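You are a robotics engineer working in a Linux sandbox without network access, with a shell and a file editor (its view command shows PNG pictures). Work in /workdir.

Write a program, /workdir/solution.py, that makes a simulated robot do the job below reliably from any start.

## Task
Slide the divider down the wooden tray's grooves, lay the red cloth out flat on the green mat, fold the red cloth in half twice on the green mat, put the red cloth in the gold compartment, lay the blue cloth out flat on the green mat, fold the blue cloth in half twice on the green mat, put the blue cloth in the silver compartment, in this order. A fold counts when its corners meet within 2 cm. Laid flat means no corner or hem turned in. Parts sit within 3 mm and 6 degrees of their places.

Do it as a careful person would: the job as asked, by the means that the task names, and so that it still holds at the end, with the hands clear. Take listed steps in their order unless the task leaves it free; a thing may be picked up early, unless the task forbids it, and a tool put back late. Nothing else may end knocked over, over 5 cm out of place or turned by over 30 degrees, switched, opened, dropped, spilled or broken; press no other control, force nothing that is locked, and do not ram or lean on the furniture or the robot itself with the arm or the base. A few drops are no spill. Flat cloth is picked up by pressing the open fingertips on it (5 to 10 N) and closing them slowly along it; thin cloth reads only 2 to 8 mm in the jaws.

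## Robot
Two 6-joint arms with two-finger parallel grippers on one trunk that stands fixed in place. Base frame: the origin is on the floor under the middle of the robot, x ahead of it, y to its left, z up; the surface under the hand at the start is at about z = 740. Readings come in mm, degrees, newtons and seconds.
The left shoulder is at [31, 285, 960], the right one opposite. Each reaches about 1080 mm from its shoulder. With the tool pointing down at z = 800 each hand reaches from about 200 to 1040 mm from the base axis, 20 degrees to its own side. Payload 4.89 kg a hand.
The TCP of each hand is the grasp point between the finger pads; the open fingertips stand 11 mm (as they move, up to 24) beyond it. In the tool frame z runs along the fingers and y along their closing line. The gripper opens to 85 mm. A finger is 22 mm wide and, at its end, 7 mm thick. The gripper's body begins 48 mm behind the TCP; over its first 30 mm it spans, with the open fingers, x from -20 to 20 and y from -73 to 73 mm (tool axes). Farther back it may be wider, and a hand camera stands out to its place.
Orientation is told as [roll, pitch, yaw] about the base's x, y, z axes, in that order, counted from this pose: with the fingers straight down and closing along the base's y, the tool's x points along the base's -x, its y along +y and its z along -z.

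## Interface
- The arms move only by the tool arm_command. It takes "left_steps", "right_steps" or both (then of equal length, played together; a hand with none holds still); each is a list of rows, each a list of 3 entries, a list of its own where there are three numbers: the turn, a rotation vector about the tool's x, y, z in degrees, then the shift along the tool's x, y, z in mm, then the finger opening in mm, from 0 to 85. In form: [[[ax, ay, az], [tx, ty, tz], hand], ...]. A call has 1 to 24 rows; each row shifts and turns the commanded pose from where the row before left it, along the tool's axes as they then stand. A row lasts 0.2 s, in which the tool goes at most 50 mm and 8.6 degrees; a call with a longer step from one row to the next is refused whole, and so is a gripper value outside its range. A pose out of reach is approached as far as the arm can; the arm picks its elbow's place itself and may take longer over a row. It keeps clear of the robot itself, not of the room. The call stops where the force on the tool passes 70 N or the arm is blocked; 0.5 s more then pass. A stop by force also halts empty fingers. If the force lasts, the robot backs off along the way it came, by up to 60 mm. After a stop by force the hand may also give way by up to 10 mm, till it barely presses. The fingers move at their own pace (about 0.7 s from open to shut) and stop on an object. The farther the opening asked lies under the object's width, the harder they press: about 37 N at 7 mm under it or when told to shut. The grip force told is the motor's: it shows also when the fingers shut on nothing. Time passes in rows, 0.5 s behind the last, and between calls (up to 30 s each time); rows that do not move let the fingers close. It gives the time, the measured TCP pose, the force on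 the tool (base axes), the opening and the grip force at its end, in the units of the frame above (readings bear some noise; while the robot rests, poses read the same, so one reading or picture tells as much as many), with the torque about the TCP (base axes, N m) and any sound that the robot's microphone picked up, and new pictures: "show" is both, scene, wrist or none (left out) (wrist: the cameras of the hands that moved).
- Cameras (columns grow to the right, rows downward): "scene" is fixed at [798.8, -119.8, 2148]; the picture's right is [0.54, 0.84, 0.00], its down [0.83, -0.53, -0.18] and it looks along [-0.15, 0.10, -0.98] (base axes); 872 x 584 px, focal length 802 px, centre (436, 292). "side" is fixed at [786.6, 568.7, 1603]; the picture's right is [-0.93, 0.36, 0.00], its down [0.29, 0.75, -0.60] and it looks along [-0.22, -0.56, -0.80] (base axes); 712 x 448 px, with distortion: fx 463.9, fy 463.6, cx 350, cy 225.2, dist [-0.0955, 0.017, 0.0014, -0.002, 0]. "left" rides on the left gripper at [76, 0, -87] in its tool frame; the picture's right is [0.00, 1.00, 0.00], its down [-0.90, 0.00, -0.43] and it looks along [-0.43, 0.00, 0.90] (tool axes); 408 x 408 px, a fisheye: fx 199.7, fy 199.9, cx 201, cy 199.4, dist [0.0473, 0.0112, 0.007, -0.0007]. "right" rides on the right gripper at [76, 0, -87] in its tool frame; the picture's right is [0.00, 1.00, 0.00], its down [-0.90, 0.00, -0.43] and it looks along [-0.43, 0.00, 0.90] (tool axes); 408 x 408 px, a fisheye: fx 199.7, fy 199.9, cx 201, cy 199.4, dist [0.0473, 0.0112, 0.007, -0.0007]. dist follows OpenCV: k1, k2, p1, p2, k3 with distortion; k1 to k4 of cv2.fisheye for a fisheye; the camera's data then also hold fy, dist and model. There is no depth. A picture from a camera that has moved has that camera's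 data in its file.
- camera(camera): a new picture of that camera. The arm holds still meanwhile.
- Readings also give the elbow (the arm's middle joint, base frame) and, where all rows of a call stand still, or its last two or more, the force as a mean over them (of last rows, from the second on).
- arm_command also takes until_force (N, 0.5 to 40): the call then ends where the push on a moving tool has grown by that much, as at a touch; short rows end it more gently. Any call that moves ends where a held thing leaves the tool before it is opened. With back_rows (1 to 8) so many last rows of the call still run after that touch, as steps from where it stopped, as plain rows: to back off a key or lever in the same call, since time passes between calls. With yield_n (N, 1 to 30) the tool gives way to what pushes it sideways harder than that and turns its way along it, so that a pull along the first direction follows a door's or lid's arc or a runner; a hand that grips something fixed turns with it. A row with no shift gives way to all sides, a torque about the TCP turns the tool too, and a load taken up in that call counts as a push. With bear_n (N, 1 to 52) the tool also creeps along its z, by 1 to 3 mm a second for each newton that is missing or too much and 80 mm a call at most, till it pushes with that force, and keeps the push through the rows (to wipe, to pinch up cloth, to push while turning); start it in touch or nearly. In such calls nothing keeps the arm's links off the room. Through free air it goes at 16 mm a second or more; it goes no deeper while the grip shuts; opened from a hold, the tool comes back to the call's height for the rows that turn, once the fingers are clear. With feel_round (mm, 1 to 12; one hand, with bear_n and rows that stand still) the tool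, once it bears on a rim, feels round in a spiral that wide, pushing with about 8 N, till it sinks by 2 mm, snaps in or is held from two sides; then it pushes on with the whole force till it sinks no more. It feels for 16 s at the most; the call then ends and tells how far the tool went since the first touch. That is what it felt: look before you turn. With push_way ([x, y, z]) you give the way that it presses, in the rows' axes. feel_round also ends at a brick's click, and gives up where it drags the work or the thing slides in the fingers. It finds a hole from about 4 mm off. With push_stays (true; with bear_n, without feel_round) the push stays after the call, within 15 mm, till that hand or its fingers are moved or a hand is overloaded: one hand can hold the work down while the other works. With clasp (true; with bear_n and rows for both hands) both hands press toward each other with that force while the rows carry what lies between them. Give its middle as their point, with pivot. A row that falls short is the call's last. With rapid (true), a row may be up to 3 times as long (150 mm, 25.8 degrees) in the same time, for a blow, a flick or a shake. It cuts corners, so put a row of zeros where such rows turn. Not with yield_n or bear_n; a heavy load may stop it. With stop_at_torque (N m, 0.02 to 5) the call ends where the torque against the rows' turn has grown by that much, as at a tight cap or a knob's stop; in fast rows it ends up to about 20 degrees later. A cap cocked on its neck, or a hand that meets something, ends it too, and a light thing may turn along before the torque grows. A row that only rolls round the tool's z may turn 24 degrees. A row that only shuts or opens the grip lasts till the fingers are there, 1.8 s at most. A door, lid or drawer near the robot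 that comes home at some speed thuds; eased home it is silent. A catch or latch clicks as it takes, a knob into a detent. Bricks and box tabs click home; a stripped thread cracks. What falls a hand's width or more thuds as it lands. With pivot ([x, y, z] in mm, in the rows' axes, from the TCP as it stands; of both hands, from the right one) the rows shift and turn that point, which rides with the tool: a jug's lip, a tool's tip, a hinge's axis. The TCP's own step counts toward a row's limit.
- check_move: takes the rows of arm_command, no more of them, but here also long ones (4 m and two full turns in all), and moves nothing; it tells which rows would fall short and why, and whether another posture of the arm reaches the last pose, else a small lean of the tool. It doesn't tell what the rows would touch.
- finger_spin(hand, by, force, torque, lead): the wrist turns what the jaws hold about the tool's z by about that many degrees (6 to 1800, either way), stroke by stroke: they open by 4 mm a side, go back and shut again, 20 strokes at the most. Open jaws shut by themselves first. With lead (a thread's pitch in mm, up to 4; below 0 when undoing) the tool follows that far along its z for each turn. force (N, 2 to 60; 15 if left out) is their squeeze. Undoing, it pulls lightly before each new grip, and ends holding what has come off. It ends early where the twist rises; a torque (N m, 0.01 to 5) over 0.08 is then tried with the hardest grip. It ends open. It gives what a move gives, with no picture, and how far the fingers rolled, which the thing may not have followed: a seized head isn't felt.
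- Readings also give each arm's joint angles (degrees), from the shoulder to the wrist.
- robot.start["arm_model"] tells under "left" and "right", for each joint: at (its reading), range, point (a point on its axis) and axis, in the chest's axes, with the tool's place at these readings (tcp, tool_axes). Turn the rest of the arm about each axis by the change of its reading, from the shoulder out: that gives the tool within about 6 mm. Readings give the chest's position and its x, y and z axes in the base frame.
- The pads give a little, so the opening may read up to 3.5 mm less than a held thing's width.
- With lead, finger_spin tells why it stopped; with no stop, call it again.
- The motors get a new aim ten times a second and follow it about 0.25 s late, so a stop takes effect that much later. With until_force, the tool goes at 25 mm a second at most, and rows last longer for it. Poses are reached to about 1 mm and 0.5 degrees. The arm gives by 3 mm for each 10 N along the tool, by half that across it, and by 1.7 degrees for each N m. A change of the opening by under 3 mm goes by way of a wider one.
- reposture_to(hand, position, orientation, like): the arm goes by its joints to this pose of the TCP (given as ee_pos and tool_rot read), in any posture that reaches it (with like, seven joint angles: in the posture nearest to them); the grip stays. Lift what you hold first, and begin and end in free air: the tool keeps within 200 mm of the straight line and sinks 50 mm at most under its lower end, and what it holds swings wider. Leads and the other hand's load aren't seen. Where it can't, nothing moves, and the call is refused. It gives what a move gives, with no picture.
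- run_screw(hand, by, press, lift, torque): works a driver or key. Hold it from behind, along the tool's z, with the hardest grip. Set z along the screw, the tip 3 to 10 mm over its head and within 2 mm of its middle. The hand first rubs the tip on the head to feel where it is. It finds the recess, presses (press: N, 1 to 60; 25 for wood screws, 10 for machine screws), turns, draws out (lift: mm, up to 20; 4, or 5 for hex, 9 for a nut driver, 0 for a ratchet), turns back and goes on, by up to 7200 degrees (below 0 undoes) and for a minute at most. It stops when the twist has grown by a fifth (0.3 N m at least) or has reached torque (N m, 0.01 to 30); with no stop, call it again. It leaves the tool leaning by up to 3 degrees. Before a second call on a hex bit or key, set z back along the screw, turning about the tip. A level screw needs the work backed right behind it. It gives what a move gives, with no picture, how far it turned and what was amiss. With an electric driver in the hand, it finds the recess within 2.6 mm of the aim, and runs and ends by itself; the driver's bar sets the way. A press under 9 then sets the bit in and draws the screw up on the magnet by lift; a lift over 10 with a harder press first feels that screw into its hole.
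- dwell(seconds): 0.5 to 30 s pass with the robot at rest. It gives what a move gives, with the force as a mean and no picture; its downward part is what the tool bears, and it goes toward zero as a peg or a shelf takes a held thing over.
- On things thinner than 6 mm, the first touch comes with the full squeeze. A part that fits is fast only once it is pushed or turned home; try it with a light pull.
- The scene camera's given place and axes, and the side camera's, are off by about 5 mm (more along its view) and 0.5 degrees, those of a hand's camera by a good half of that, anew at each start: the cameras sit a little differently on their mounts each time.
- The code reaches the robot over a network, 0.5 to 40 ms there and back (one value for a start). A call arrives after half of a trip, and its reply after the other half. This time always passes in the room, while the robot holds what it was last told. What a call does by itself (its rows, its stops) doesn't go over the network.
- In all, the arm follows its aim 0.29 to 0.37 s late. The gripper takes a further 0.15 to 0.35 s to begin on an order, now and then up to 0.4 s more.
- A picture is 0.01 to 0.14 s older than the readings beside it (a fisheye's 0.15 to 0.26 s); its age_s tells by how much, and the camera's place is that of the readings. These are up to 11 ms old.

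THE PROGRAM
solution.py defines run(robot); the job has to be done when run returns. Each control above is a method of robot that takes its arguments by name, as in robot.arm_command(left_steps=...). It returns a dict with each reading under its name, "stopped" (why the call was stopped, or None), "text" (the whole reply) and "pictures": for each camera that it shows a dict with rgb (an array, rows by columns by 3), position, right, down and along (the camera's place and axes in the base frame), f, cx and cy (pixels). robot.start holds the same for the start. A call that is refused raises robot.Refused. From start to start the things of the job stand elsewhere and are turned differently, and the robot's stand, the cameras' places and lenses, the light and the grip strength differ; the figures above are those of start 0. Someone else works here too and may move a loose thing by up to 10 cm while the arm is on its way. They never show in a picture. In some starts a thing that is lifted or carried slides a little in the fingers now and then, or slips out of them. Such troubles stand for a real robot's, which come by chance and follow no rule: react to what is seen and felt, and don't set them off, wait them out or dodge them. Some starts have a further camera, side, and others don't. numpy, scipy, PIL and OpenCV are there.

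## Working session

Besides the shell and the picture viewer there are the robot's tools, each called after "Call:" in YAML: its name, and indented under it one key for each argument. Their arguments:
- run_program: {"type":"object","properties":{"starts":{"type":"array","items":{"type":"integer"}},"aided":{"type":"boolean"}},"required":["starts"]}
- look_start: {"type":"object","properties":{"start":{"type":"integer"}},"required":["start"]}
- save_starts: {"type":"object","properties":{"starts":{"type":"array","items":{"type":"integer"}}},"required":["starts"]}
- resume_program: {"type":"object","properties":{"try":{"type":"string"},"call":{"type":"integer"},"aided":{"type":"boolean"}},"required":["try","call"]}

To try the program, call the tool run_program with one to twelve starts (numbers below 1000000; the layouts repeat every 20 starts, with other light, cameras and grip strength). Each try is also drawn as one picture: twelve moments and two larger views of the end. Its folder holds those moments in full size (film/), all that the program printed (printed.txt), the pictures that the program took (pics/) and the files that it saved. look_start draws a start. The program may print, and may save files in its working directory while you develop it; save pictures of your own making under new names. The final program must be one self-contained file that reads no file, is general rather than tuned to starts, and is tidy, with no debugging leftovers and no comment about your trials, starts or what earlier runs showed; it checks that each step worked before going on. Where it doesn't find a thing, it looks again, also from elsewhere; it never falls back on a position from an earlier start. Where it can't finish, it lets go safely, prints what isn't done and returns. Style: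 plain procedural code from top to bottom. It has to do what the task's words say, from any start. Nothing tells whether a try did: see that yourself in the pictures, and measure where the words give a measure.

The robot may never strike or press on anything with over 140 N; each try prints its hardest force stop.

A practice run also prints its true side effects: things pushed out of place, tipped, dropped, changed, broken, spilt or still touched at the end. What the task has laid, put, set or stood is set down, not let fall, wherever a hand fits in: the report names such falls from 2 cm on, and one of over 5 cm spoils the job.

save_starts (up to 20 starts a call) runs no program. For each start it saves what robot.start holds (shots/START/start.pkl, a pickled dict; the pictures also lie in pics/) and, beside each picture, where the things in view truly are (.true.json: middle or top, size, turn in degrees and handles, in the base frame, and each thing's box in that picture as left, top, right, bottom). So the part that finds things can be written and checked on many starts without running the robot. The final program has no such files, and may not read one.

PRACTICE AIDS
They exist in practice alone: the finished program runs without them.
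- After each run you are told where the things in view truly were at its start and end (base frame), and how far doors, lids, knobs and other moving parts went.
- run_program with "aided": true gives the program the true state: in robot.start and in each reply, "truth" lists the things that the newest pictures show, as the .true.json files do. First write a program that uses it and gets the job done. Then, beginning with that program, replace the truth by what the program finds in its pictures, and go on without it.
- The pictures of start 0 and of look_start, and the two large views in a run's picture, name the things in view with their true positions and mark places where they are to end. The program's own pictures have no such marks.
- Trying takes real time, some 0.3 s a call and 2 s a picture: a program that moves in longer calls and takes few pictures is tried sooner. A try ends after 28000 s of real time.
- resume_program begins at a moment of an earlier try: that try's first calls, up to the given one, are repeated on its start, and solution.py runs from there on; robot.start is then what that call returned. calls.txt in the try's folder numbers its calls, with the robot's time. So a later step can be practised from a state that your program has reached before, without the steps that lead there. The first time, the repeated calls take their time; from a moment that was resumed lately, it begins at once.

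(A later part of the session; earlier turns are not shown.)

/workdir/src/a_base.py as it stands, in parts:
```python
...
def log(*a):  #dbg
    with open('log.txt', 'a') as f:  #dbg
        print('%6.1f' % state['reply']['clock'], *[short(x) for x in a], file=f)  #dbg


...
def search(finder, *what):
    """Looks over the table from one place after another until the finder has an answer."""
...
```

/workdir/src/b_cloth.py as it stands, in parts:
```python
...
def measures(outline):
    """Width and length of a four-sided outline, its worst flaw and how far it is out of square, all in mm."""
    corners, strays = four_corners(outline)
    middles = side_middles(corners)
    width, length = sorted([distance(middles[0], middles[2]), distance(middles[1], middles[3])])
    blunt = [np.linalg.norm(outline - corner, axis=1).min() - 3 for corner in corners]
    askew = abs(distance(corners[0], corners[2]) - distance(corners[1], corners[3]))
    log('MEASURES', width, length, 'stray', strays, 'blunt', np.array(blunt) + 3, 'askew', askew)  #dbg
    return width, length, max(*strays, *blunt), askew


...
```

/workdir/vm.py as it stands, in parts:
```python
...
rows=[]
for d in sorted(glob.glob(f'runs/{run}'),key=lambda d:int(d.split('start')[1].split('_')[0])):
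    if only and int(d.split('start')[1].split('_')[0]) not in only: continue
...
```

View /workdir/pics/a.png

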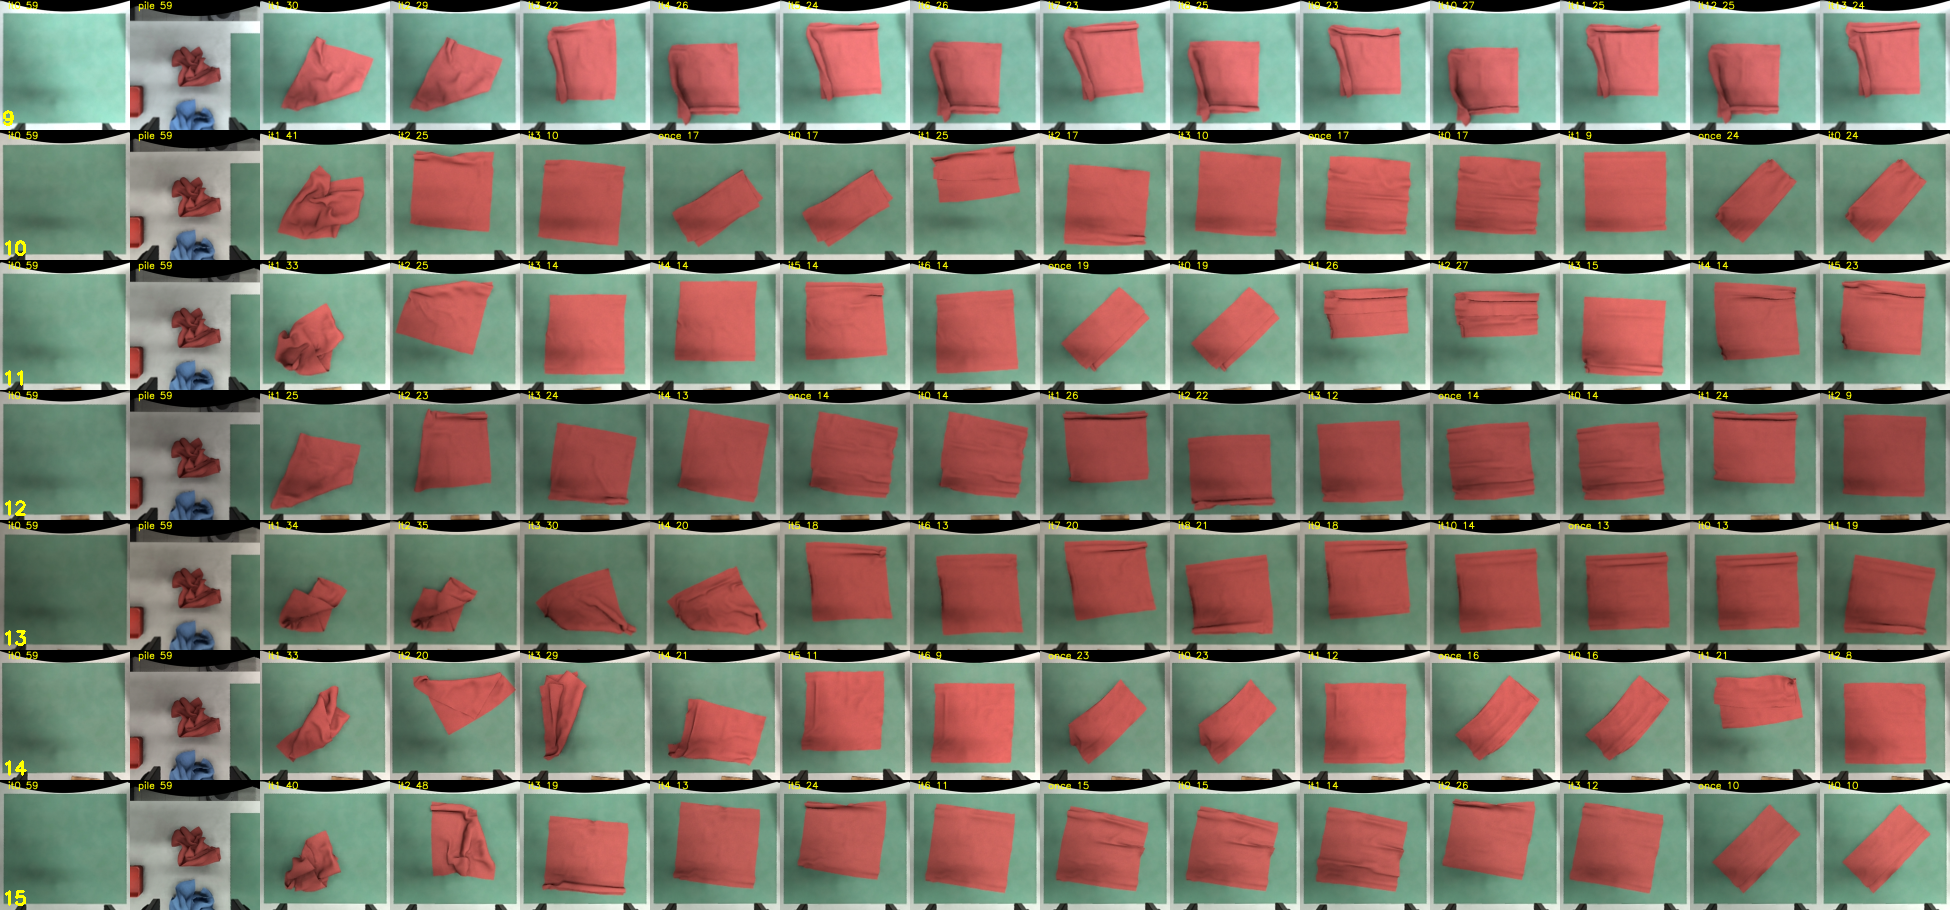

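```bash
cd /workdir; cat > pp.py <<'E'
import glob,re,sys
# per pinch: kind, then per hand: z after approach, z after bear (force), z after close, opening
for f in sorted(glob.glob(f'runs/{sys.argv[1]}/log.txt'),key=lambda d:int(d.split('start')[1].split('/')[0].split('_')[0])):
    L=open(f).read().splitlines()
    z0=[float(l.split()[-1]) for l in L if 'MAT Z' in l]
    z0=z0[0] if z0 else 741
    for i,l in enumerate(L):
        if 'PINCH' in l and 'no touch' not in l:
            j=i-1
            while 'LOOK' not in L[j] : j-=1
            nxt=next((x.split()[3] for x in L[i:] if 'LOOK' in x),'')
            if len(sys.argv)>2 and not nxt.startswith(sys.argv[2]): continue
            mv=[x for x in L[j:i] if ' move ' in x]
            out=[]
            for h in 'lr':
                s=[]
                for m in mv[1:]:
                    g=re.search(r'\| %s e(\[.*?\]) p(\[.*?\]) r(\[.*?\]) f(\[.*?\]) o(\S+) g(\S+)'%h,m)
                    if g: 
                        p=eval(g[2]);fo=eval(g[4]); s.append('%.1f(%d)'%(p[2]-25-z0,fo[2])); last=g
                if s: out.append(h+':'+' '.join(s)+' o'+last[5]+' g'+last[6])
            print(f.split('start')[1].split('/')[0],nxt,' | '.join(out))
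E
python3 pp.py '012_*' once; echo; python3 pp.py '010_*' once
```

```text
10 once l:0.5(3) 0.4(7) 0.8(8) o1.3 g39 | r:2.1(0) 0.4(6) 0.9(6) o1.7 g39
10 once l:1.0(0) 0.4(9) 1.0(7) o1.6 g38 | r:3.1(0) 0.6(6) 0.7(7) o0.0 g26
10 once l:2.4(0) 0.4(8) 0.8(6) o1.7 g38 | r:1.7(1) 0.2(8) 0.8(9) o1.5 g38
10 once l:0.2(4) 0.2(8) 0.7(8) 1.4(-1) o1.6 g39 | r:2.0(0) 0.3(8) 1.1(7) 2.5(0) 2.8(0) o1.7 g39
11 once l:1.7(0) 0.7(8) 1.2(6) o1.9 g30 | r:1.1(1) 0.9(7) 1.4(7) o1.9 g30
11 once l:1.6(0) 0.8(10) 1.4(7) o2.0 g30 | r:0.8(0) 0.5(10) 1.1(8) o1.8 g29
12 once l:2.1(0) 0.9(9) 1.1(6) o1.3 g30 | r:3.2(0) 0.6(6) 1.0(7) o0.0 g22
12 once l:3.1(0) 0.8(8) 1.4(6) 1.1(3) o0.0 g19 | r:2.2(0) 0.7(8) 1.1(6) 1.2(3) o1.9 g30
12 once l:1.0(1) 0.8(7) 1.3(6) o1.8 g30 | r:1.1(4) 1.0(7) 1.2(7) o0.2 g24
12 once l:1.1(0) 0.8(8) 1.1(6) o0.0 g20 | r:1.0(2) 0.8(7) 1.3(7) o1.6 g30
12 once l:1.4(1) 0.9(10) 1.4(6) o1.3 g30 | r:1.4(1) 0.9(9) 1.4(8) o1.8 g30
12 once l:3.0(0) 0.9(7) 1.3(8) o1.5 g30 | r:2.3(-1) 0.9(8) 1.2(9) o0.0 g24
13 once l:1.5(-1) 0.4(9) 0.7(8) o0.0 g25 | r:2.3(0) 0.6(8) 1.0(6) o0.0 g26
13 once l:1.8(0) 0.7(9) 1.4(7) o1.9 g32 | r:1.9(0) 0.7(8) 1.2(6) o1.3 g32
13 once l:1.4(0) 0.9(10) 1.4(8) o1.7 g32 | r:3.3(0) 0.7(8) 1.4(6) o1.8 g32
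14 once l:1.7(0) 0.5(8) 0.9(6) o1.5 g18 | r:1.4(0) 0.7(9) 1.1(6) o1.5 g41
14 once l:1.4(0) 0.6(9) 1.1(6) o1.7 g44 | r:2.6(0) 0.5(7) 0.9(9) o1.6 g44
14 once l:3.5(0) 0.6(4) 1.0(9) o1.3 g44 | r:3.3(0) 0.6(6) 1.1(6) o0.1 g42
14 once l:2.7(0) 0.7(9) 1.1(7) o0.6 g39 | r:1.8(0) 0.4(9) 0.9(7) o1.2 g41
14 once l:3.7(0) 0.7(5) 0.9(7) o1.1 g44 | r:3.1(0) 0.6(8) 1.1(7) o1.6 g44
15 once l:1.1(0) 0.5(11) 1.1(8) o1.7 g40 | r:0.9(0) 0.5(8) 0.9(7) o0.0 g32
15 once l:0.8(1) 0.7(7) 1.0(6) o2.0 g40 | r:0.5(3) 0.5(7) 0.9(6) o1.5 g39
15 once l:1.3(0) 0.7(10) 1.2(7) 1.0(3) o2.0 g40 | r:1.7(0) 0.5(8) 1.8(7) 3.4(6) o1.7 g23
17 once l:1.8(-1) 0.7(9) 1.3(7) 1.4(4) 1.4(2) o3.8 g4 | r:2.7(0) 0.7(7) 1.2(8) 1.5(1) o1.7 g29
17 once l:3.8(1) 0.8(3) 0.7(7) 1.3(7) 1.3(2) o1.7 g28 | r:1.1(-1) 0.7(10) 0.7(6) 1.0(6) 1.1(3) o0.0 g23
17 once l:1.7(0) 0.6(11) 1.3(9) 1.1(3) o0.0 g23 | r:0.7(5) 0.7(7) 1.3(7) 2.5(0) o1.5 g29
17 once l:1.8(-1) 0.7(9) 1.2(7) o1.2 g29 | r:1.9(0) 0.8(9) 1.3(9) o2.0 g28
17 once l:1.2(0) 0.7(8) 1.4(6) o2.0 g30 | r:1.7(0) 0.7(9) 1.1(10) o1.4 g29
```

```bash
cd /workdir; ls runs; ls runs/010_start6 | head -80; sed -n 1,200p runs/010_start6/log.txt | cut -c1-220 | tail -60
```

```text
002_start0
003_start0
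003_start1
003_start2
003_start3
004_start0
004_start2
004_start4
005_start0
005_start1
005_start2
005_start3
005_start4
005_start5
005_start6
005_start7
006_start4
007_start4
008_start0
008_start1
008_start2
008_start3
008_start4
008_start5
008_start6
008_start7
008_start8
009_start0
009_start1
009_start10
009_start11
009_start2
009_start3
009_start4
009_start5
009_start6
009_start7
009_start8
009_start9
010_start0
010_start1
010_start10
010_start11
010_start2
010_start3
010_start4
010_start5
010_start6
010_start7
010_start8
010_start9
011_start0
011_start1
011_start7
012_start10
012_start11
012_start12
012_start13
012_start14
012_start15
012_start16
012_start17
012_start18
012_start19
012_start8
012_start9
c01_pinched_left.png
c02_pinched_right.png
c03_hung_left.png
c04_hung_right.png
c05_pinched_left.png
c06_pinched_right.png
c07_hung_left.png
c08_hung_right.png
c09_pinched_left.png
c10_hung_left.png
cal_left.pkl
cal_right.pkl
calls.txt
film
film.png
log.txt
pics
printed.txt
solution.py
v01.pkl
v01.png
v02.pkl
v02.png
v03.pkl
v03.png
v04.pkl
v04.png
v05.pkl
v05.png
v06.pkl
v06.png
v07.pkl
v07.png
v08.pkl
v08.png
v09.pkl
v09.png
  90.6 HEM (array([ 710.23523523, -123.73323502]), array([720.43820262, 126.9972013 ]), array([-0.99917307,  0.04065932]), True)
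  93.8 move 11 real 3 | l e[0, 0, -2] p[697.9, 114.4, 874.2] r[0, 0, -92] f[-1, 0, -1] o28.0 g0 | r e[0, 0, -2] p[688.4, -108.9, 874.4] r[0, 0, 88] f[1, 1, 0] o27.7 g0
  95.3 move 4 real 3 | l e[-1, 0, -2] p[697.3, 114.2, 770.5] r[0, 0, -92] f[0, 0, 0] o28.0 g0 | r e[-1, 0, -2] p[688.3, -109.2, 770.5] r[0, 0, 88] f[-1, 0, 0] o27.7 g0
  96.4 move 2 real 3 | l e[-1, 0, -6] p[697.2, 114.0, 766.4] r[0, 0, -92] f[-1, 0, 4] o28.0 g1 | r e[-1, 0, -5] p[688.3, -109.2, 766.6] r[0, 0, 88] f[-1, -1, 4] o27.7 g0
 104.8 move 6 real 31 | l e[1, 0, 0] p[697.9, 113.9, 766.9] r[0, 0, -92] f[0, -1, 5] o1.7 g43 | r e[0, 0, 0] p[688.7, -109.1, 767.0] r[0, 0, 88] f[0, 1, 6] o1.7 g43
 104.8 PINCH [1.7, 1.7]
 108.3 move 14 real 16 | l e[-1, 0, -4] p[401.4, 125.9, 1005.5] r[0, 0, -90] f[0, 0, 0] o1.7 g43 | r e[-1, 1, -4] p[401.2, -95.2, 1005.3] r[0, 0, 90] f[0, 1, 0] o1.7 g42
 111.8 move 14 real 14 | l e[-1, 0, -5] p[711.8, 125.8, 785.1] r[0, 0, -90] f[1, 0, 0] o1.7 g43 | r e[-1, 0, -5] p[711.8, -95.6, 785.3] r[0, 0, 90] f[0, 0, -1] o1.7 g43
 113.0 move 3 real 6 | l e[0, 1, 0] p[696.8, 126.6, 771.8] r[0, 0, -90] f[0, 0, 8] o2.2 g42 | r e[-1, 0, -3] p[695.7, -96.3, 768.8] r[0, 0, 90] f[0, 2, 0] o1.7 g43
 114.1 move 2 real 4 | l e[0, 0, 0] p[696.8, 126.1, 772.3] r[0, 0, -90] f[1, 1, 4] o2.2 g43 | r e[-1, 0, -5] p[695.6, -96.0, 766.7] r[0, 0, 90] f[0, 0, 3] o1.7 g43
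 117.0 move 11 real 8 | l e[-1, 0, -6] p[736.2, 126.5, 766.5] r[0, 0, -90] f[-1, 0, 3] o28.0 g1 | r e[0, 0, 0] p[735.5, -95.8, 766.4] r[0, 0, 90] f[0, 0, 3] o28.0 g0
 118.2 move 3 real 2 | l e[-1, 1, -2] p[735.6, 127.7, 864.4] r[0, 0, -90] f[1, 0, 0] o27.7 g0 | r e[1, 0, -1] p[736.1, -96.3, 865.8] r[0, 0, 90] f[1, 0, 0] o28.0 g0
 121.5 move 13 real 4 | r e[-1, -1, -2] p[683.4, 14.2, 933.8] r[0, 0, 0] f[0, 0, 1] o85.1 g0 | l e[-1, 0, -1] p[519.4, 419.8, 998.8] r[0, 0, -45] f[0, 0, 0] o27.7 g0
 121.5 LOOK 5 it2 area 61118.7 box [257.5, 254.0] mid [637.7, 23.3] top 757.0
 121.5 FLAWS width [243.3, 251.6] stray [1.5, 1.9, 3.7, 6.5] blunt [3.0, 3.0, 5.4, 4.0] askew 7.4
 121.5 SMOOTH
 124.6 move 11 real 3 | l e[-2, 0, -3] p[532.0, 144.0, 872.8] r[0, 0, -94] f[0, 1, 0] o3.7 g0 | r e[0, -1, -3] p[516.0, -89.4, 873.0] r[0, 0, 86] f[0, 0, 0] o4.9 g0
 126.1 move 4 real 3 | l e[0, 0, -2] p[533.6, 143.3, 769.8] r[0, 0, -94] f[-1, 0, 0] o3.7 g0 | r e[1, -1, -2] p[516.9, -88.7, 769.8] r[0, 0, 86] f[0, 0, 0] o4.9 g0
 127.1 move 2 real 3 | l e[0, -1, -5] p[533.7, 143.1, 767.0] r[0, 0, -94] f[0, 0, 2] o3.7 g0 | r e[0, 0, -5] p[516.8, -88.5, 766.9] r[0, 0, 86] f[0, 0, 2] o4.9 g0
 129.2 move 7 real 7 | l e[1, 0, 0] p[489.5, 148.4, 766.9] r[0, 0, -94] f[2, 1, 5] o3.7 g0 | r e[1, 0, 0] p[472.7, -86.4, 766.9] r[0, 0, 86] f[2, -1, 4] o4.9 g0
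 130.4 move 3 real 3 | l e[-1, 1, -2] p[488.5, 149.7, 864.7] r[0, 0, -94] f[-1, 0, 1] o3.7 g0 | r e[-1, 0, -2] p[471.7, -86.4, 864.4] r[0, 0, 86] f[0, -1, 0] o4.9 g0
 133.7 move 13 real 2 | r e[-2, 0, -2] p[682.2, 14.9, 934.0] r[0, 0, 0] f[0, 1, 0] o85.1 g0 | l e[-1, 0, -2] p[518.8, 420.3, 998.3] r[0, 0, -45] f[0, 0, -1] o3.7 g0
 133.7 LOOK 6 it3 area 62695.9 box [256.1, 255.6] mid [598.8, 24.6] top 752.0
 133.7 FLAWS width [249.1, 251.9] stray [1.5, 1.6, 3.0, 3.7] blunt [3.0, 3.0, 4.2, 4.5] askew 0.4
 136.9 move 11 real 3 | l e[-1, 0, -3] p[611.2, 135.1, 872.9] r[0, 0, -94] f[0, 0, -1] o28.4 g0 | r e[-1, -1, -2] p[596.3, -89.1, 873.9] r[0, 0, 86] f[-1, 0, 0] o28.0 g0
 138.4 move 4 real 2 | l e[-1, 0, -2] p[610.6, 135.1, 770.1] r[0, 0, -94] f[0, 0, 1] o28.4 g0 | r e[-2, 0, -3] p[596.0, -87.9, 768.8] r[0, 0, 86] f[1, 0, 0] o28.0 g0
 139.4 move 2 real 3 | l e[-2, 0, -6] p[610.2, 135.0, 766.3] r[0, 0, -94] f[-1, 0, 3] o28.4 g0 | r e[-2, 0, -6] p[596.0, -87.8, 766.4] r[0, 0, 86] f[0, 0, 5] o28.0 g0
 141.9 move 6 real 9 | l e[0, 0, 0] p[610.5, 134.6, 766.8] r[0, 0, -94] f[-1, -1, 7] o1.5 g42 | r e[1, 0, 1] p[596.6, -87.9, 767.0] r[0, 0, 86] f[0, 1, 5] o1.6 g43
 141.9 PINCH [1.5, 1.6]
 145.2 move 13 real 15 | l e[0, 0, -3] p[626.1, 185.1, 896.4] r[0, 0, -45] f[2, 0, 1] o1.5 g43 | r e[-1, 0, -3] p[782.2, 26.8, 896.2] r[0, 0, 135] f[-1, -1, 0] o1.6 g43
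 148.4 move 12 real 16 | l e[1, 0, -2] p[490.1, 48.1, 770.0] r[38, 0, -45] f[1, 0, 0] o1.5 g43 | r e[0, -1, -3] p[647.0, -110.5, 768.7] r[-38, 0, 135] f[-1, 1, 0] o1.6 g42
 150.7 move 6 real 8 | l e[-1, 1, -2] p[456.3, 16.7, 879.5] r[38, 0, -45] f[0, -1, 0] o13.7 g0 | r e[-1, -1, -3] p[614.6, -142.7, 878.6] r[-38, 0, 135] f[-1, 0, 0] o13.9 g0
 155.1 move 19 real 4 | r e[-1, 0, -4] p[682.9, 14.7, 932.2] r[0, 0, 0] f[1, 0, 1] o85.2 g0 | l e[1, 0, -3] p[520.8, 420.4, 997.2] r[0, 0, -45] f[1, 0, -1] o13.7 g0
 155.1 LOOK 7 fold1 area 31419.8 box [259.8, 125.8] mid [618.1, 16.3] top 754.0
 155.1 FLAWS width [123.2, 255.3] stray [1.3, 1.0, 1.6, 2.5] blunt [3.0, 3.0, 3.1, 4.8] askew 2.4
 158.4 move 11 real 3 | l e[0, 0, -3] p[662.5, 59.2, 873.1] r[0, 0, -136] f[1, 0, 0] o35.8 g0 | r e[-1, -1, -3] p[571.5, -29.0, 872.4] r[0, -10, 44] f[-1, 1, 0] o36.5 g0
 159.8 move 4 real 2 | l e[-1, 0, -3] p[661.4, 59.5, 769.1] r[0, 0, -136] f[0, 0, 0] o35.8 g0 | r e[0, -1, -4] p[579.8, -21.6, 768.0] r[0, -10, 44] f[0, 0, 1] o36.5 g0
 160.9 move 2 real 5 | l e[-1, 0, -6] p[661.5, 59.6, 766.0] r[0, 0, -136] f[0, 0, 6] o35.9 g0 | r e[0, -1, -5] p[580.3, -21.7, 766.8] r[0, -10, 44] f[-1, 0, 9] o36.9 g1
 165.6 move 8 real 24 | l e[1, 0, 1] p[662.3, 59.8, 767.1] r[0, 0, -136] f[0, -1, 8] o1.7 g43 | r e[0, 0, 1] p[580.1, -21.4, 767.8] r[0, -10, 44] f[1, 1, 8] o1.6 g43
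 165.6 PINCH [1.7, 1.6]
 168.7 move 12 real 15 | l e[-1, 0, -3] p[741.8, 70.5, 892.0] r[0, 0, -90] f[0, -1, 0] o1.7 g43 | r e[0, 1, -4] p[742.7, -43.0, 891.1] r[0, -10, 90] f[0, 0, 0] o1.6 g43
 171.6 move 11 real 21 | l e[-1, 1, -3] p[552.3, 70.7, 768.7] r[38, 0, -90] f[0, 0, 0] o1.7 g43 | r e[1, 1, -3] p[554.2, -43.4, 768.5] r[-38, -8, 97] f[0, 1, 1] o1.6 g43
 173.9 move 6 real 6 | l e[-2, 1, -4] p[506.4, 70.9, 878.2] r[38, 0, -90] f[0, -1, 0] o14.7 g0 | r e[0, 1, -4] p[508.3, -43.0, 877.1] r[-38, -8, 97] f[-1, 0, 0] o13.7 g0
 177.3 move 14 real 2 | r e[-1, 1, -4] p[683.2, 16.0, 877.3] r[0, 0, 0] f[-1, 0, 0] o85.3 g0 | l e[0, 1, -3] p[519.7, 420.7, 996.6] r[0, 0, -45] f[0, 0, 0] o14.7 g0
 177.3 LOOK 8 fold2 area 16623.9 box [133.5, 130.4] mid [620.4, 9.6] top 762.0
 177.3 FLAWS width [127.4, 131.6] stray [4.1, 2.5, 5.6, 1.5] blunt [3.0, 5.8, 8.2, 3.0] askew 7.0
 181.1 move 10 real 2 | l e[0, 1, -3] p[567.4, 11.6, 903.3] r[0, 0, -87] f[0, 0, 0] o32.3 g0 | r e[2, 0, -4] p[521.7, -420.4, 995.7] r[0, 0, 45] f[0, 0, 0] o85.3 g0
 182.9 move 1 real 2 | l e[-1, 0, -1] p[566.9, 10.5, 874.7] r[0, 0, -87] f[0, 1, 0] o32.3 g0
 184.3 move 4 real 3 | l e[0, 0, -2] p[567.3, 10.4, 769.8] r[0, 0, -87] f[0, 0, -1] o32.3 g0
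 185.4 move 2 real 4 | l e[0, 0, -5] p[567.5, 10.3, 766.6] r[0, 0, -87] f[0, 0, 6] o32.8 g0
 195.1 move 13 real 35 | l e[0, 0, 1] p[583.0, 11.0, 767.9] r[0, 0, -88] f[-3, 0, 8] o5.2 g10
 196.1 move 2 real 5 | l e[0, 0, 0] p[582.9, 11.4, 768.1] r[0, 0, -88] f[-1, 0, 4] o5.2 g8
 196.1 PINCH [5.2]
 200.6 move 19 real 21 | l e[0, 1, -1] p[767.5, 330.6, 942.2] r[0, 0, -90] f[0, 1, -1] o4.8 g8
 203.7 move 12 real 15 | l e[0, 0, -1] p[668.7, 330.0, 778.6] r[0, 0, -90] f[0, 0, 1] o4.8 g7
 204.8 move 2 real 5 | l e[1, 0, -4] p[668.9, 330.2, 776.5] r[0, 0, -90] f[1, 0, 1] o4.8 g7
 207.1 move 8 real 11 | l e[0, 0, -6] p[652.8, 330.2, 770.4] r[0, 0, -90] f[2, 0, 4] o31.9 g1
 208.3 move 3 real 7 | l e[0, -1, -1] p[652.6, 329.6, 869.1] r[0, 0, -90] f[0, 0, 0] o31.4 g0
 211.6 move 13 real 2 | l e[0, 0, -2] p[771.3, 330.1, 879.4] r[0, 0, 0] f[0, 0, 0] o85.4 g0 | r e[2, 0, -4] p[521.7, -420.5, 995.7] r[0, 0, 45] f[-1, -1, 0] o85.3 g0
 211.6 LOOK 9 stowed area 17383.9 box [161.5, 136.6] mid [692.6, 323.8] top 771.0
```

```bash
cd /workdir; python3 - <<'E'
import re
s=open('pp.py').read()
s=s.replace("print(f.split('start')[1].split('/')[0],nxt,' | '.join(out))","print(f.split('start')[1].split('/')[0],nxt,' | '.join(out),'dt',[round(float(b.split()[0])-float(a.split()[0]),1) for a,b in zip(mv[1:],mv[2:])])")
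open('pp.py','w').write(s)
E
python3 pp.py '010_*' fold1; python3 pp.py '009_*' fold1;  python3 pp.py '012_*' once | sed 's/l:.* o\(.*\) g.*| r:.* o\(.*\) g.*dt/\1 \2/'; grep -n "def pinch" -A32 runs/010_start6/solution.py; grep -n "def fold_once" -A16 runs/010_start6/solution.py
```

```text
0 fold1 l:3.7(-1) 0.4(4) 0.7(6) o2.0 g36 | r:3.9(0) 0.5(4) 0.8(9) o1.5 g37 dt [1.1, 3.7]
2 fold1 l:2.6(0) 0.4(8) 0.7(7) 0.8(3) o1.7 g21 | r:5.0(0) 0.6(2) 0.9(8) 1.0(3) o2.4 g5 dt [1.1, 7.8, 1.7]
3 fold1 l:4.1(1) 0.5(4) 0.8(6) o1.6 g40 | r:4.8(-1) 0.6(2) 0.8(7) o1.6 g41 dt [1.1, 2.4]
4 fold1 l:2.6(0) 0.2(7) 0.6(6) 0.6(5) o0.1 g22 | r:2.7(0) 0.4(5) 1.0(6) 1.0(5) o7.0 g8 dt [1.0, 8.1, 1.0]
6 fold1 l:4.1(1) 0.3(3) 0.8(7) o1.5 g42 | r:2.8(0) 0.4(5) 1.0(5) o1.6 g43 dt [1.0, 2.5]
11 fold1 l:3.4(0) 0.3(5) 0.8(6) o0.2 g23 | r:2.4(1) 0.5(7) 0.8(6) o2.3 g30 dt [1.1, 3.1]
10 once 1.3 1.7 [1.1, 2.4]
10 once 1.6 0.0 [1.0, 4.3]
10 once 1.7 1.5 [1.1, 3.9]
10 once 1.6 1.7 [1.1, 7.7, 1.4, 2.3]
11 once 1.9 1.9 [1.1, 2.5]
11 once 2.0 1.8 [1.1, 2.5]
12 once 1.3 0.0 [1.0, 3.0]
12 once 0.0 1.9 [1.0, 8.4, 1.4]
12 once 1.8 0.2 [1.0, 3.9]
12 once 0.0 1.6 [1.0, 3.2]
12 once 1.3 1.8 [1.0, 8.0]
12 once 1.5 0.0 [1.0, 2.4]
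13 once 0.0 0.0 [1.1, 2.8]
13 once 1.9 1.3 [1.1, 2.6]
13 once 1.7 1.8 [1.1, 3.0]
14 once 1.5 1.5 [1.0, 7.7]
14 once 1.7 1.6 [1.1, 4.0]
14 once 1.3 0.1 [1.0, 3.5]
14 once 0.6 1.2 [1.1, 7.8]
14 once 1.1 1.6 [1.0, 7.9]
15 once 1.7 0.0 [1.1, 3.1]
15 once 2.0 1.5 [1.1, 7.9]
15 once 2.0 1.7 [1.1, 4.1, 1.5]
17 once 3.8 1.7 [1.0, 7.6, 1.4, 6.2]
17 once 1.7 0.0 [1.0, 1.0, 7.6, 2.0]
17 once 0.0 1.5 [1.0, 8.0, 2.0]
17 once 1.2 2.0 [1.0, 3.8]
17 once 2.0 1.4 [1.0, 3.0]
439:def pinch(spots, opening, force=7, pinned=None):
440-    """Gathers a ridge of cloth between the fingers. With pinned, the finger on that side stays where it is."""
441-    touch(spots, opening, force)
442-    stages = np.linspace(opening, 0, int(opening // 5) + 1)[1:]
443-    ways = {h: [] for h in spots}
444-    for h, way in ways.items():
445-        for stage in stages:
446-            if pinned:
447-                way.append(shifted(h, pinned[h] * (opening - stage) / 2))
448-            way.append((None, None, stage))
449-        way.append((None, None, 0))
450-    move(ways, bear_n=force)
451-    if any(opening_of(h) > 3.2 and state['reply'][h + '_gripper_force'] < 20 for h in spots):
452-        bear(spots, 3)
453-    log('PINCH', [opening_of(h) for h in spots])  #dbg
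454-    if holds(spots):
455-        return True
456-    state['missed'] += [spots[h][0] for h in spots if not holds([h])]
457-    move({h: [(None, None, stage) for stage in (opening / 2, opening)] for h in spots}, bear_n=3)
458-    lift_off(spots)
459-    return False
460-
461-
462-def iron_out(outward, opening, pull=0.0):
463-    """Lets go of a ridge by smoothing it down toward the hem, then draws the cloth on by pull."""
464-    bear(outward, 4)
465-    ways = {h: [shifted(h, way * stage / 2, opening=stage) for stage in np.linspace(0, opening, 7)[1:]]
466-            + [shifted(h, way * (opening / 2 + pull))] for h, way in outward.items()}
467-    move(ways, step=7, rest=1, bear_n=4)
468-    lift_off(outward)
469-
470-
471-def misses_near(xy):
643:def fold_once(outline, stagger):
644-    corners, _ = four_corners(outline)
645-    middles = side_middles(corners)
646-    k = np.argmax(middles[:, 1])
647-    a, b = middles[k], middles[k - 2]
648-    along = unit(a - b)
649-    shift = -across(along) * stagger / 2
650-    spots, turn = side_by_side(a - along * 14 + shift, b + along * 14 + shift)
651-    return fold_over(spots, turn, PINCH, 7, 45)
652-
653-
654-def fold_again(outline, hem, spine, slide, opening, force):
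655-    corners, _ = four_corners(outline)
656-    middles = side_middles(corners)
657-    k = np.argmax(middles @ heading(45))
658-    middle, along = (middles[k] + middles[k - 2]) / 2, unit(middles[k] - middles[k - 2])
659-    band = outline[np.abs((outline - middle) @ across(along)) < opening / 2 + 7]
```

```bash
cd /workdir; cat > tg.py <<'E'
import sys,glob,cv2,numpy as np,re
# tg.py run tag size cols [half] [filter regex on MEASURES width lo,hi]
run,tag,size,cols=sys.argv[1],sys.argv[2],int(sys.argv[3]),int(sys.argv[4]); half=int(sys.argv[5]) if len(sys.argv)>5 else 170
lo,hi=[float(x) for x in sys.argv[6].split(',')] if len(sys.argv)>6 else (0,999)
ims=[]
for d in sorted(glob.glob(f'runs/{run}'),key=lambda d:int(d.split('start')[1].split('_')[0])):
    L=open(d+'/log.txt').read().splitlines()
    for i,l in enumerate(L):
        w=l.split()
        if len(w)>3 and w[1]=='LOOK' and re.match(tag,w[3]):
            m=L[i+1].split('MEASURES')[1] if i+1<len(L) and 'MEASURES' in L[i+1] else ''
            if m and not lo<float(m.split()[0])<hi: continue
            im=cv2.imread(d+'/v%02d.png'%int(w[2]))[280-half:280+half,280-half:280+half]
            im=(255*(im/255.)**0.8).astype(np.uint8)
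            im=cv2.resize(im,(size,size),interpolation=cv2.INTER_AREA if size<2*half else cv2.INTER_CUBIC)
            name=d.split('start')[1]+':'+w[2]
            cv2.putText(im,name,(2,size-6),0,0.55,(0,255,255),2); ims.append(im)
            print(name,w[3],m,'top',w[-1] if 'top' in l else '')
while len(ims)%cols: ims.append(np.zeros_like(ims[0]))
cv2.imwrite('pics/a.png',np.vstack([np.hstack(ims[i:i+cols]) for i in range(0,len(ims),cols)]))
E
python3 tg.py '012_*' once 300 6 170 0,200
```

```text
10:6 once  126.1 261.2 stray [3.5, 8.5, 7.5, 1.9] blunt [0.9, 6.7, 9.1, 8.5] askew 13.4 top 758.0
10:14 once  123.6 256.4 stray [9.4, 3.6, 2.5, 2.3] blunt [10.4, 8.8, 6.9, 2.3] askew 6.6 top 765.0
10:18 once  126.4 255.8 stray [3.0, 2.4, 2.0, 2.3] blunt [4.5, 3.3, 5.7, 1.0] askew 4.5 top 762.0
11:9 once  136.3 257.3 stray [1.1, 8.2, 1.9, 3.4] blunt [4.1, 6.7, 7.6, 5.7] askew 12.2 top 760.0
11:25 once  135.5 255.1 stray [1.6, 1.0, 1.8, 1.2] blunt [3.3, 2.3, 2.8, 1.7] askew 0.072 top 756.0
12:28 once  97.3 235.5 stray [19.0, 2.1, 8.5, 1.5] blunt [0.4, 1.3, 1.9, 0.7] askew 13.5 top 779.0
13:23 once  123.6 258.1 stray [1.8, 1.8, 2.2, 1.8] blunt [1.3, 4.1, 5.1, 4.1] askew 0.361 top 755.0
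13:29 once  122.7 257.4 stray [3.4, 3.4, 2.8, 1.2] blunt [4.6, 4.3, 4.7, 4.5] askew 8.0 top 763.0
14:9 once  128.0 244.9 stray [5.8, 11.1, 3.2, 1.4] blunt [1.6, 11.2, 11.2, 4.8] askew 25.5 top 764.0
14:12 once  123.3 260.0 stray [5.2, 3.3, 12.8, 0.7] blunt [0.7, 3.3, 14.6, 11.0] askew 1.8 top 757.0
14:22 once  131.3 256.1 stray [3.6, 1.7, 1.9, 1.9] blunt [2.3, 3.0, 3.3, 3.1] askew 4.5 top 754.0
15:14 once  135.7 255.6 stray [1.5, 2.2, 1.9, 0.9] blunt [1.0, 0.8, 3.7, 1.6] askew 1.0 top 751.0
15:23 once  124.5 257.1 stray [5.4, 4.3, 1.3, 1.1] blunt [1.3, 7.3, 6.6, 2.3] askew 1.2 top 767.0
17:7 once  123.2 254.8 stray [3.6, 0.8, 7.0, 2.9] blunt [3.3, 1.3, 7.2, 12.0] askew 6.3 top 755.0
17:24 once  93.1 260.2 stray [9.8, 11.9, 11.3, 0.6] blunt [11.0, 11.3, 11.5, 0.8] askew 11.7 top 770.0
17:33 once  119.8 255.7 stray [3.4, 1.0, 1.3, 1.3] blunt [2.7, 0.5, 1.5, 3.0] askew 4.9 top 759.0
```

View /workdir/pics/a.png

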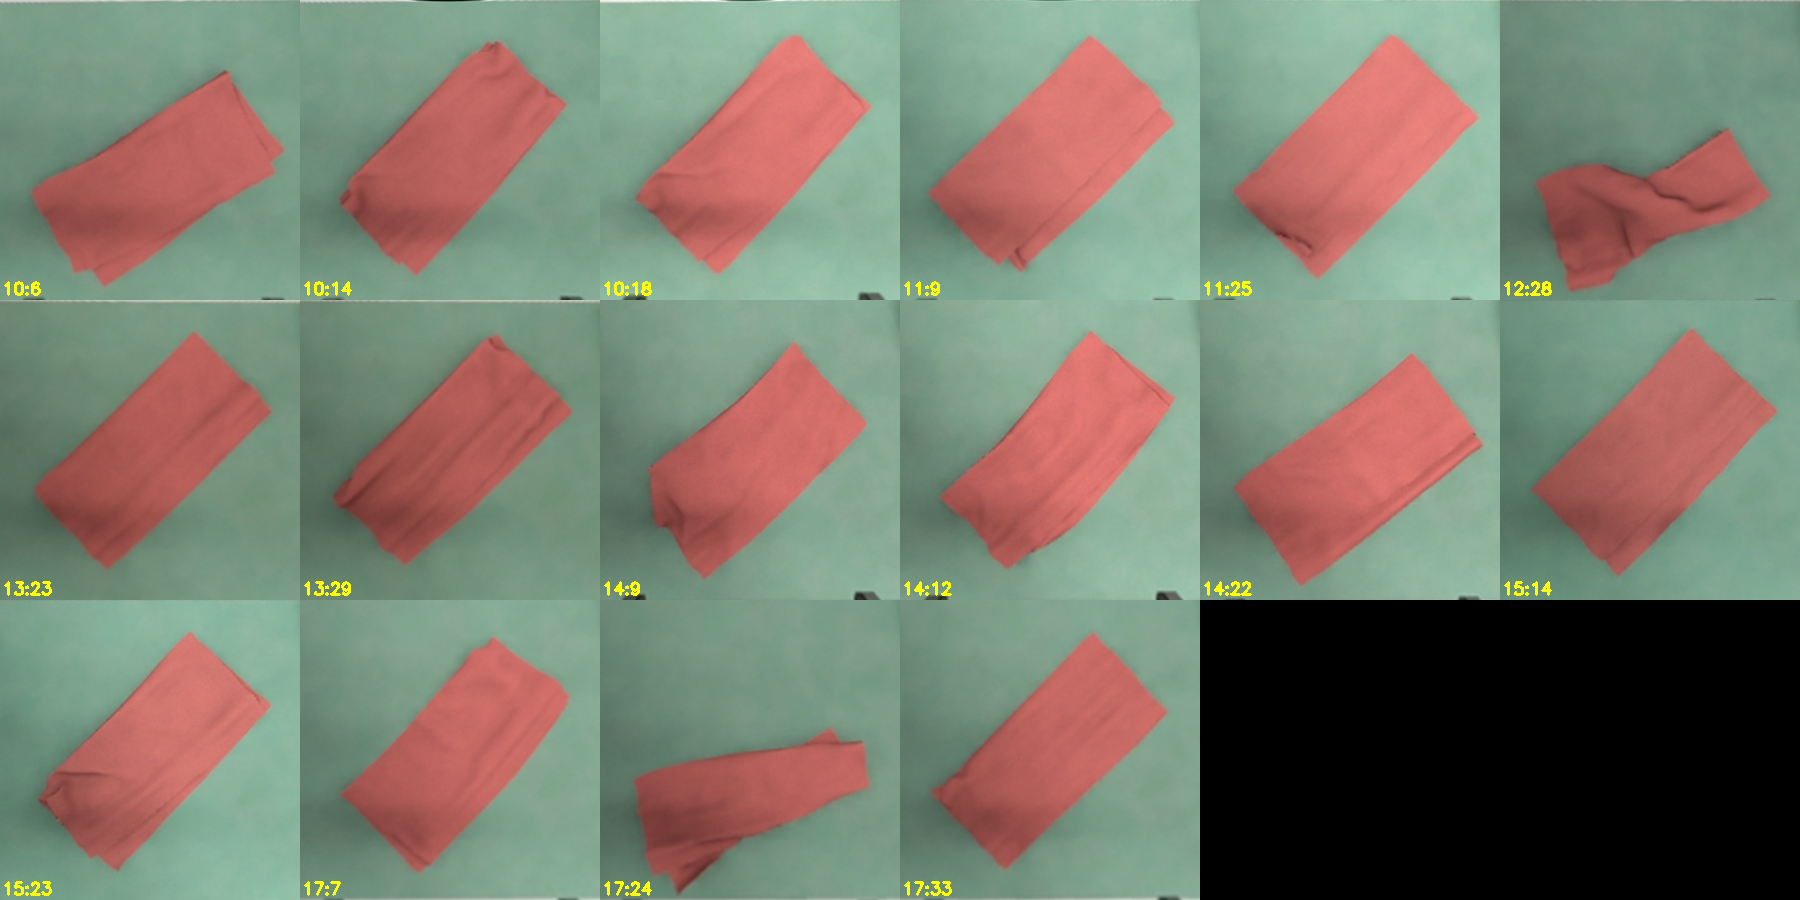

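```bash
cd /workdir; python3 tg.py '012_*' 'again|stowed' 300 5 110; grep -H -E "VARIANT (hem|stagger2|opening|tilt)|REGRIP" runs/012_*/log.txt | sed 's/runs.012_start//; s/.log.txt: *[0-9.]*//; s/VARIANT//' | awk '{k=$1; $1=""; a[k]=a[k] $0 ";"} END{for(k in a) print k, a[k]}'
```

```text
10:19 again  127.0 129.8 stray [0.8, 3.1, 7.8, 3.7] blunt [6.1, 2.1, 4.3, 9.9] askew 0.757 top 767.0
10:20 stowed  117.6 128.7 stray [3.9, 5.3, 5.2, 6.0] blunt [6.2, 0.9, 4.7, 7.3] askew 4.5 top 774.0
13:24 again  120.9 237.3 stray [3.5, 1.2, 6.7, 2.1] blunt [0.3, 1.3, 8.8, 6.4] askew 1.7 top 757.0
13:30 again  125.8 127.9 stray [7.3, 1.1, 2.1, 4.1] blunt [5.7, 9.2, 2.6, 2.6] askew 1.4 top 776.0
13:31 stowed  126.7 127.7 stray [2.1, 2.9, 3.3, 7.3] blunt [9.0, 0.8, 4.3, 6.7] askew 16.2 top 772.0
14:23 again  126.7 135.4 stray [1.5, 1.0, 8.5, 0.7] blunt [2.2, 0.9, 9.1, 4.1] askew 2.7 top 760.0
14:24 stowed  113.9 138.3 stray [4.5, 1.3, 1.7, 1.1] blunt [1.9, 2.7, 2.6, 0.5] askew 0.136 top 773.0
15:24 again  121.9 240.2 stray [5.1, 2.0, 4.1, 1.6] blunt [0.7, 2.5, 6.0, 4.6] askew 2.2 top 757.0
17:34 again  138.1 143.2 stray [4.7, 26.7, 2.3, 3.0] blunt [5.7, 24.3, 7.8, 7.1] askew 47.5 top 787.0
9  REGRIP [[3.4, 7.1]]; REGRIP [[1.9, 22.1]]; REGRIP [[3.4, 4.8]];
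10  REGRIP [[1.6, 38.3]]; REGRIP [[1.7, 38.7]]; hem [0, -14]; stagger2 12; opening2 38; REGRIP [[1.6, 38.8], [2.1, 38.7]]; opening3 32; tilt3 -6; REGRIP [[2.9, 38.8], [3.0, 38.9]]; REGRIP [[2.3, 38.7]];
11  REGRIP [[1.9, 30.2]]; REGRIP [[2.1, 30.0]];
13  hem [6, -3]; stagger2 12; opening2 30; hem [6, -3]; stagger2 4; opening2 38; opening3 26; tilt3 0; REGRIP [[3.8, 3.4]];
14  hem [11, 0]; stagger2 20; opening2 38; opening3 26; tilt3 -6; REGRIP [[1.8, 44.1]];
15  hem [0, -14]; stagger2 4; opening2 30; REGRIP [[1.5, 40.1]];
16  REGRIP [[2.5, 43.9]];
17  REGRIP [[3.8, 3.7]]; hem [6, -3]; stagger2 20; opening2 38; REGRIP [[4.0, 2.6]];
18  REGRIP [[2.0, 32.6]]; REGRIP [[3.8, 4.4]]; REGRIP [[4.3, 4.4]];
19  REGRIP [[2.0, 42.9]]; REGRIP [[1.9, 43.0]];
```

View /workdir/pics/a.png

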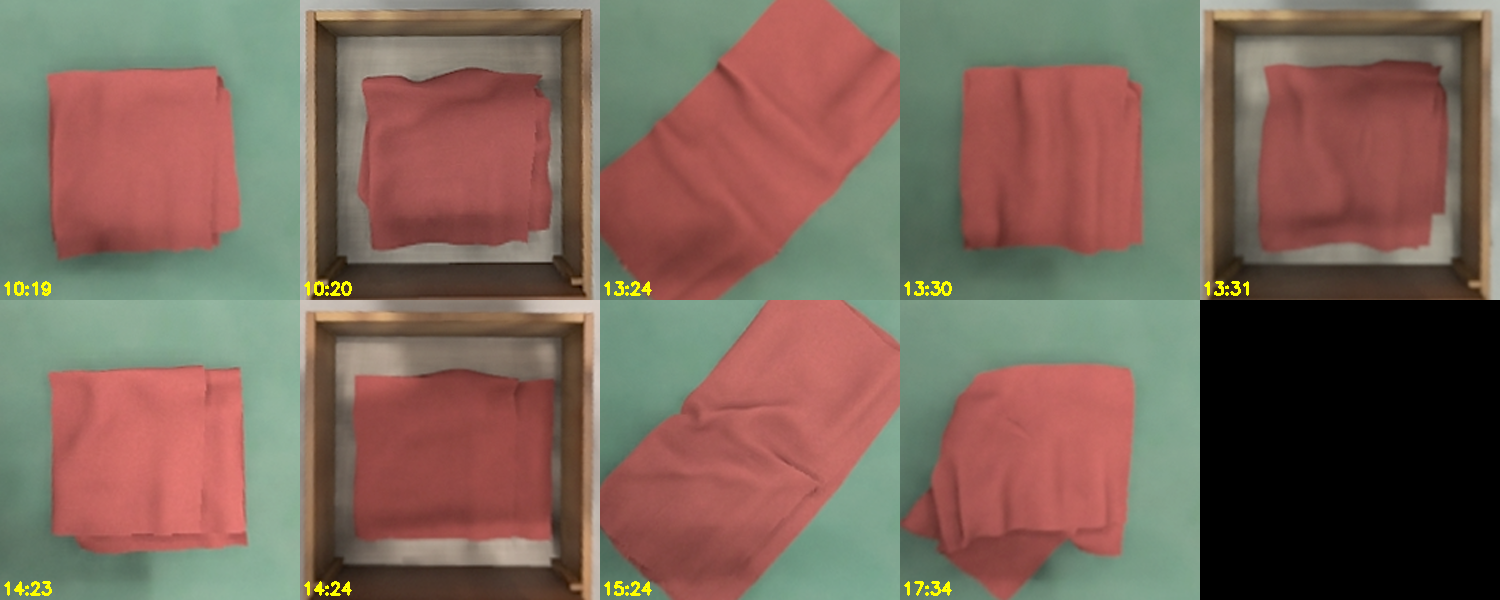

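```bash
cd /workdir; cat > sq.py <<'E'
import sys,glob,cv2,numpy as np
# sq.py run starts size cols [lo hi]: sequences wrapped
run,starts,size,cols=sys.argv[1],sys.argv[2].split(','),int(sys.argv[3]),int(sys.argv[4])
lo=int(sys.argv[5]) if len(sys.argv)>5 else 0; hi=int(sys.argv[6]) if len(sys.argv)>6 else 999
ims=[]
for s in starts:
    fs=sorted(glob.glob(f'runs/{run}_start{s}/v*.png'),key=lambda f:int(f.split('/v')[-1][:-4]))[lo:hi]
    for f in fs:
        im=cv2.resize(cv2.imread(f)[65:-85,75:-75],(size,size),interpolation=cv2.INTER_AREA)
        cv2.putText(im,s+':'+f.split('/v')[-1][:-4],(2,size-5),0,0.45,(0,255,255),1); ims.append(im)
    while len(ims)%cols: ims.append(np.zeros((size,size,3),np.uint8))
cv2.imwrite('pics/a.png',np.vstack([np.hstack(ims[i:i+cols]) for i in range(0,len(ims),cols)]))
E
python3 sq.py 012 16,18,19 160 12 2 26
```

```text
(no output)
```

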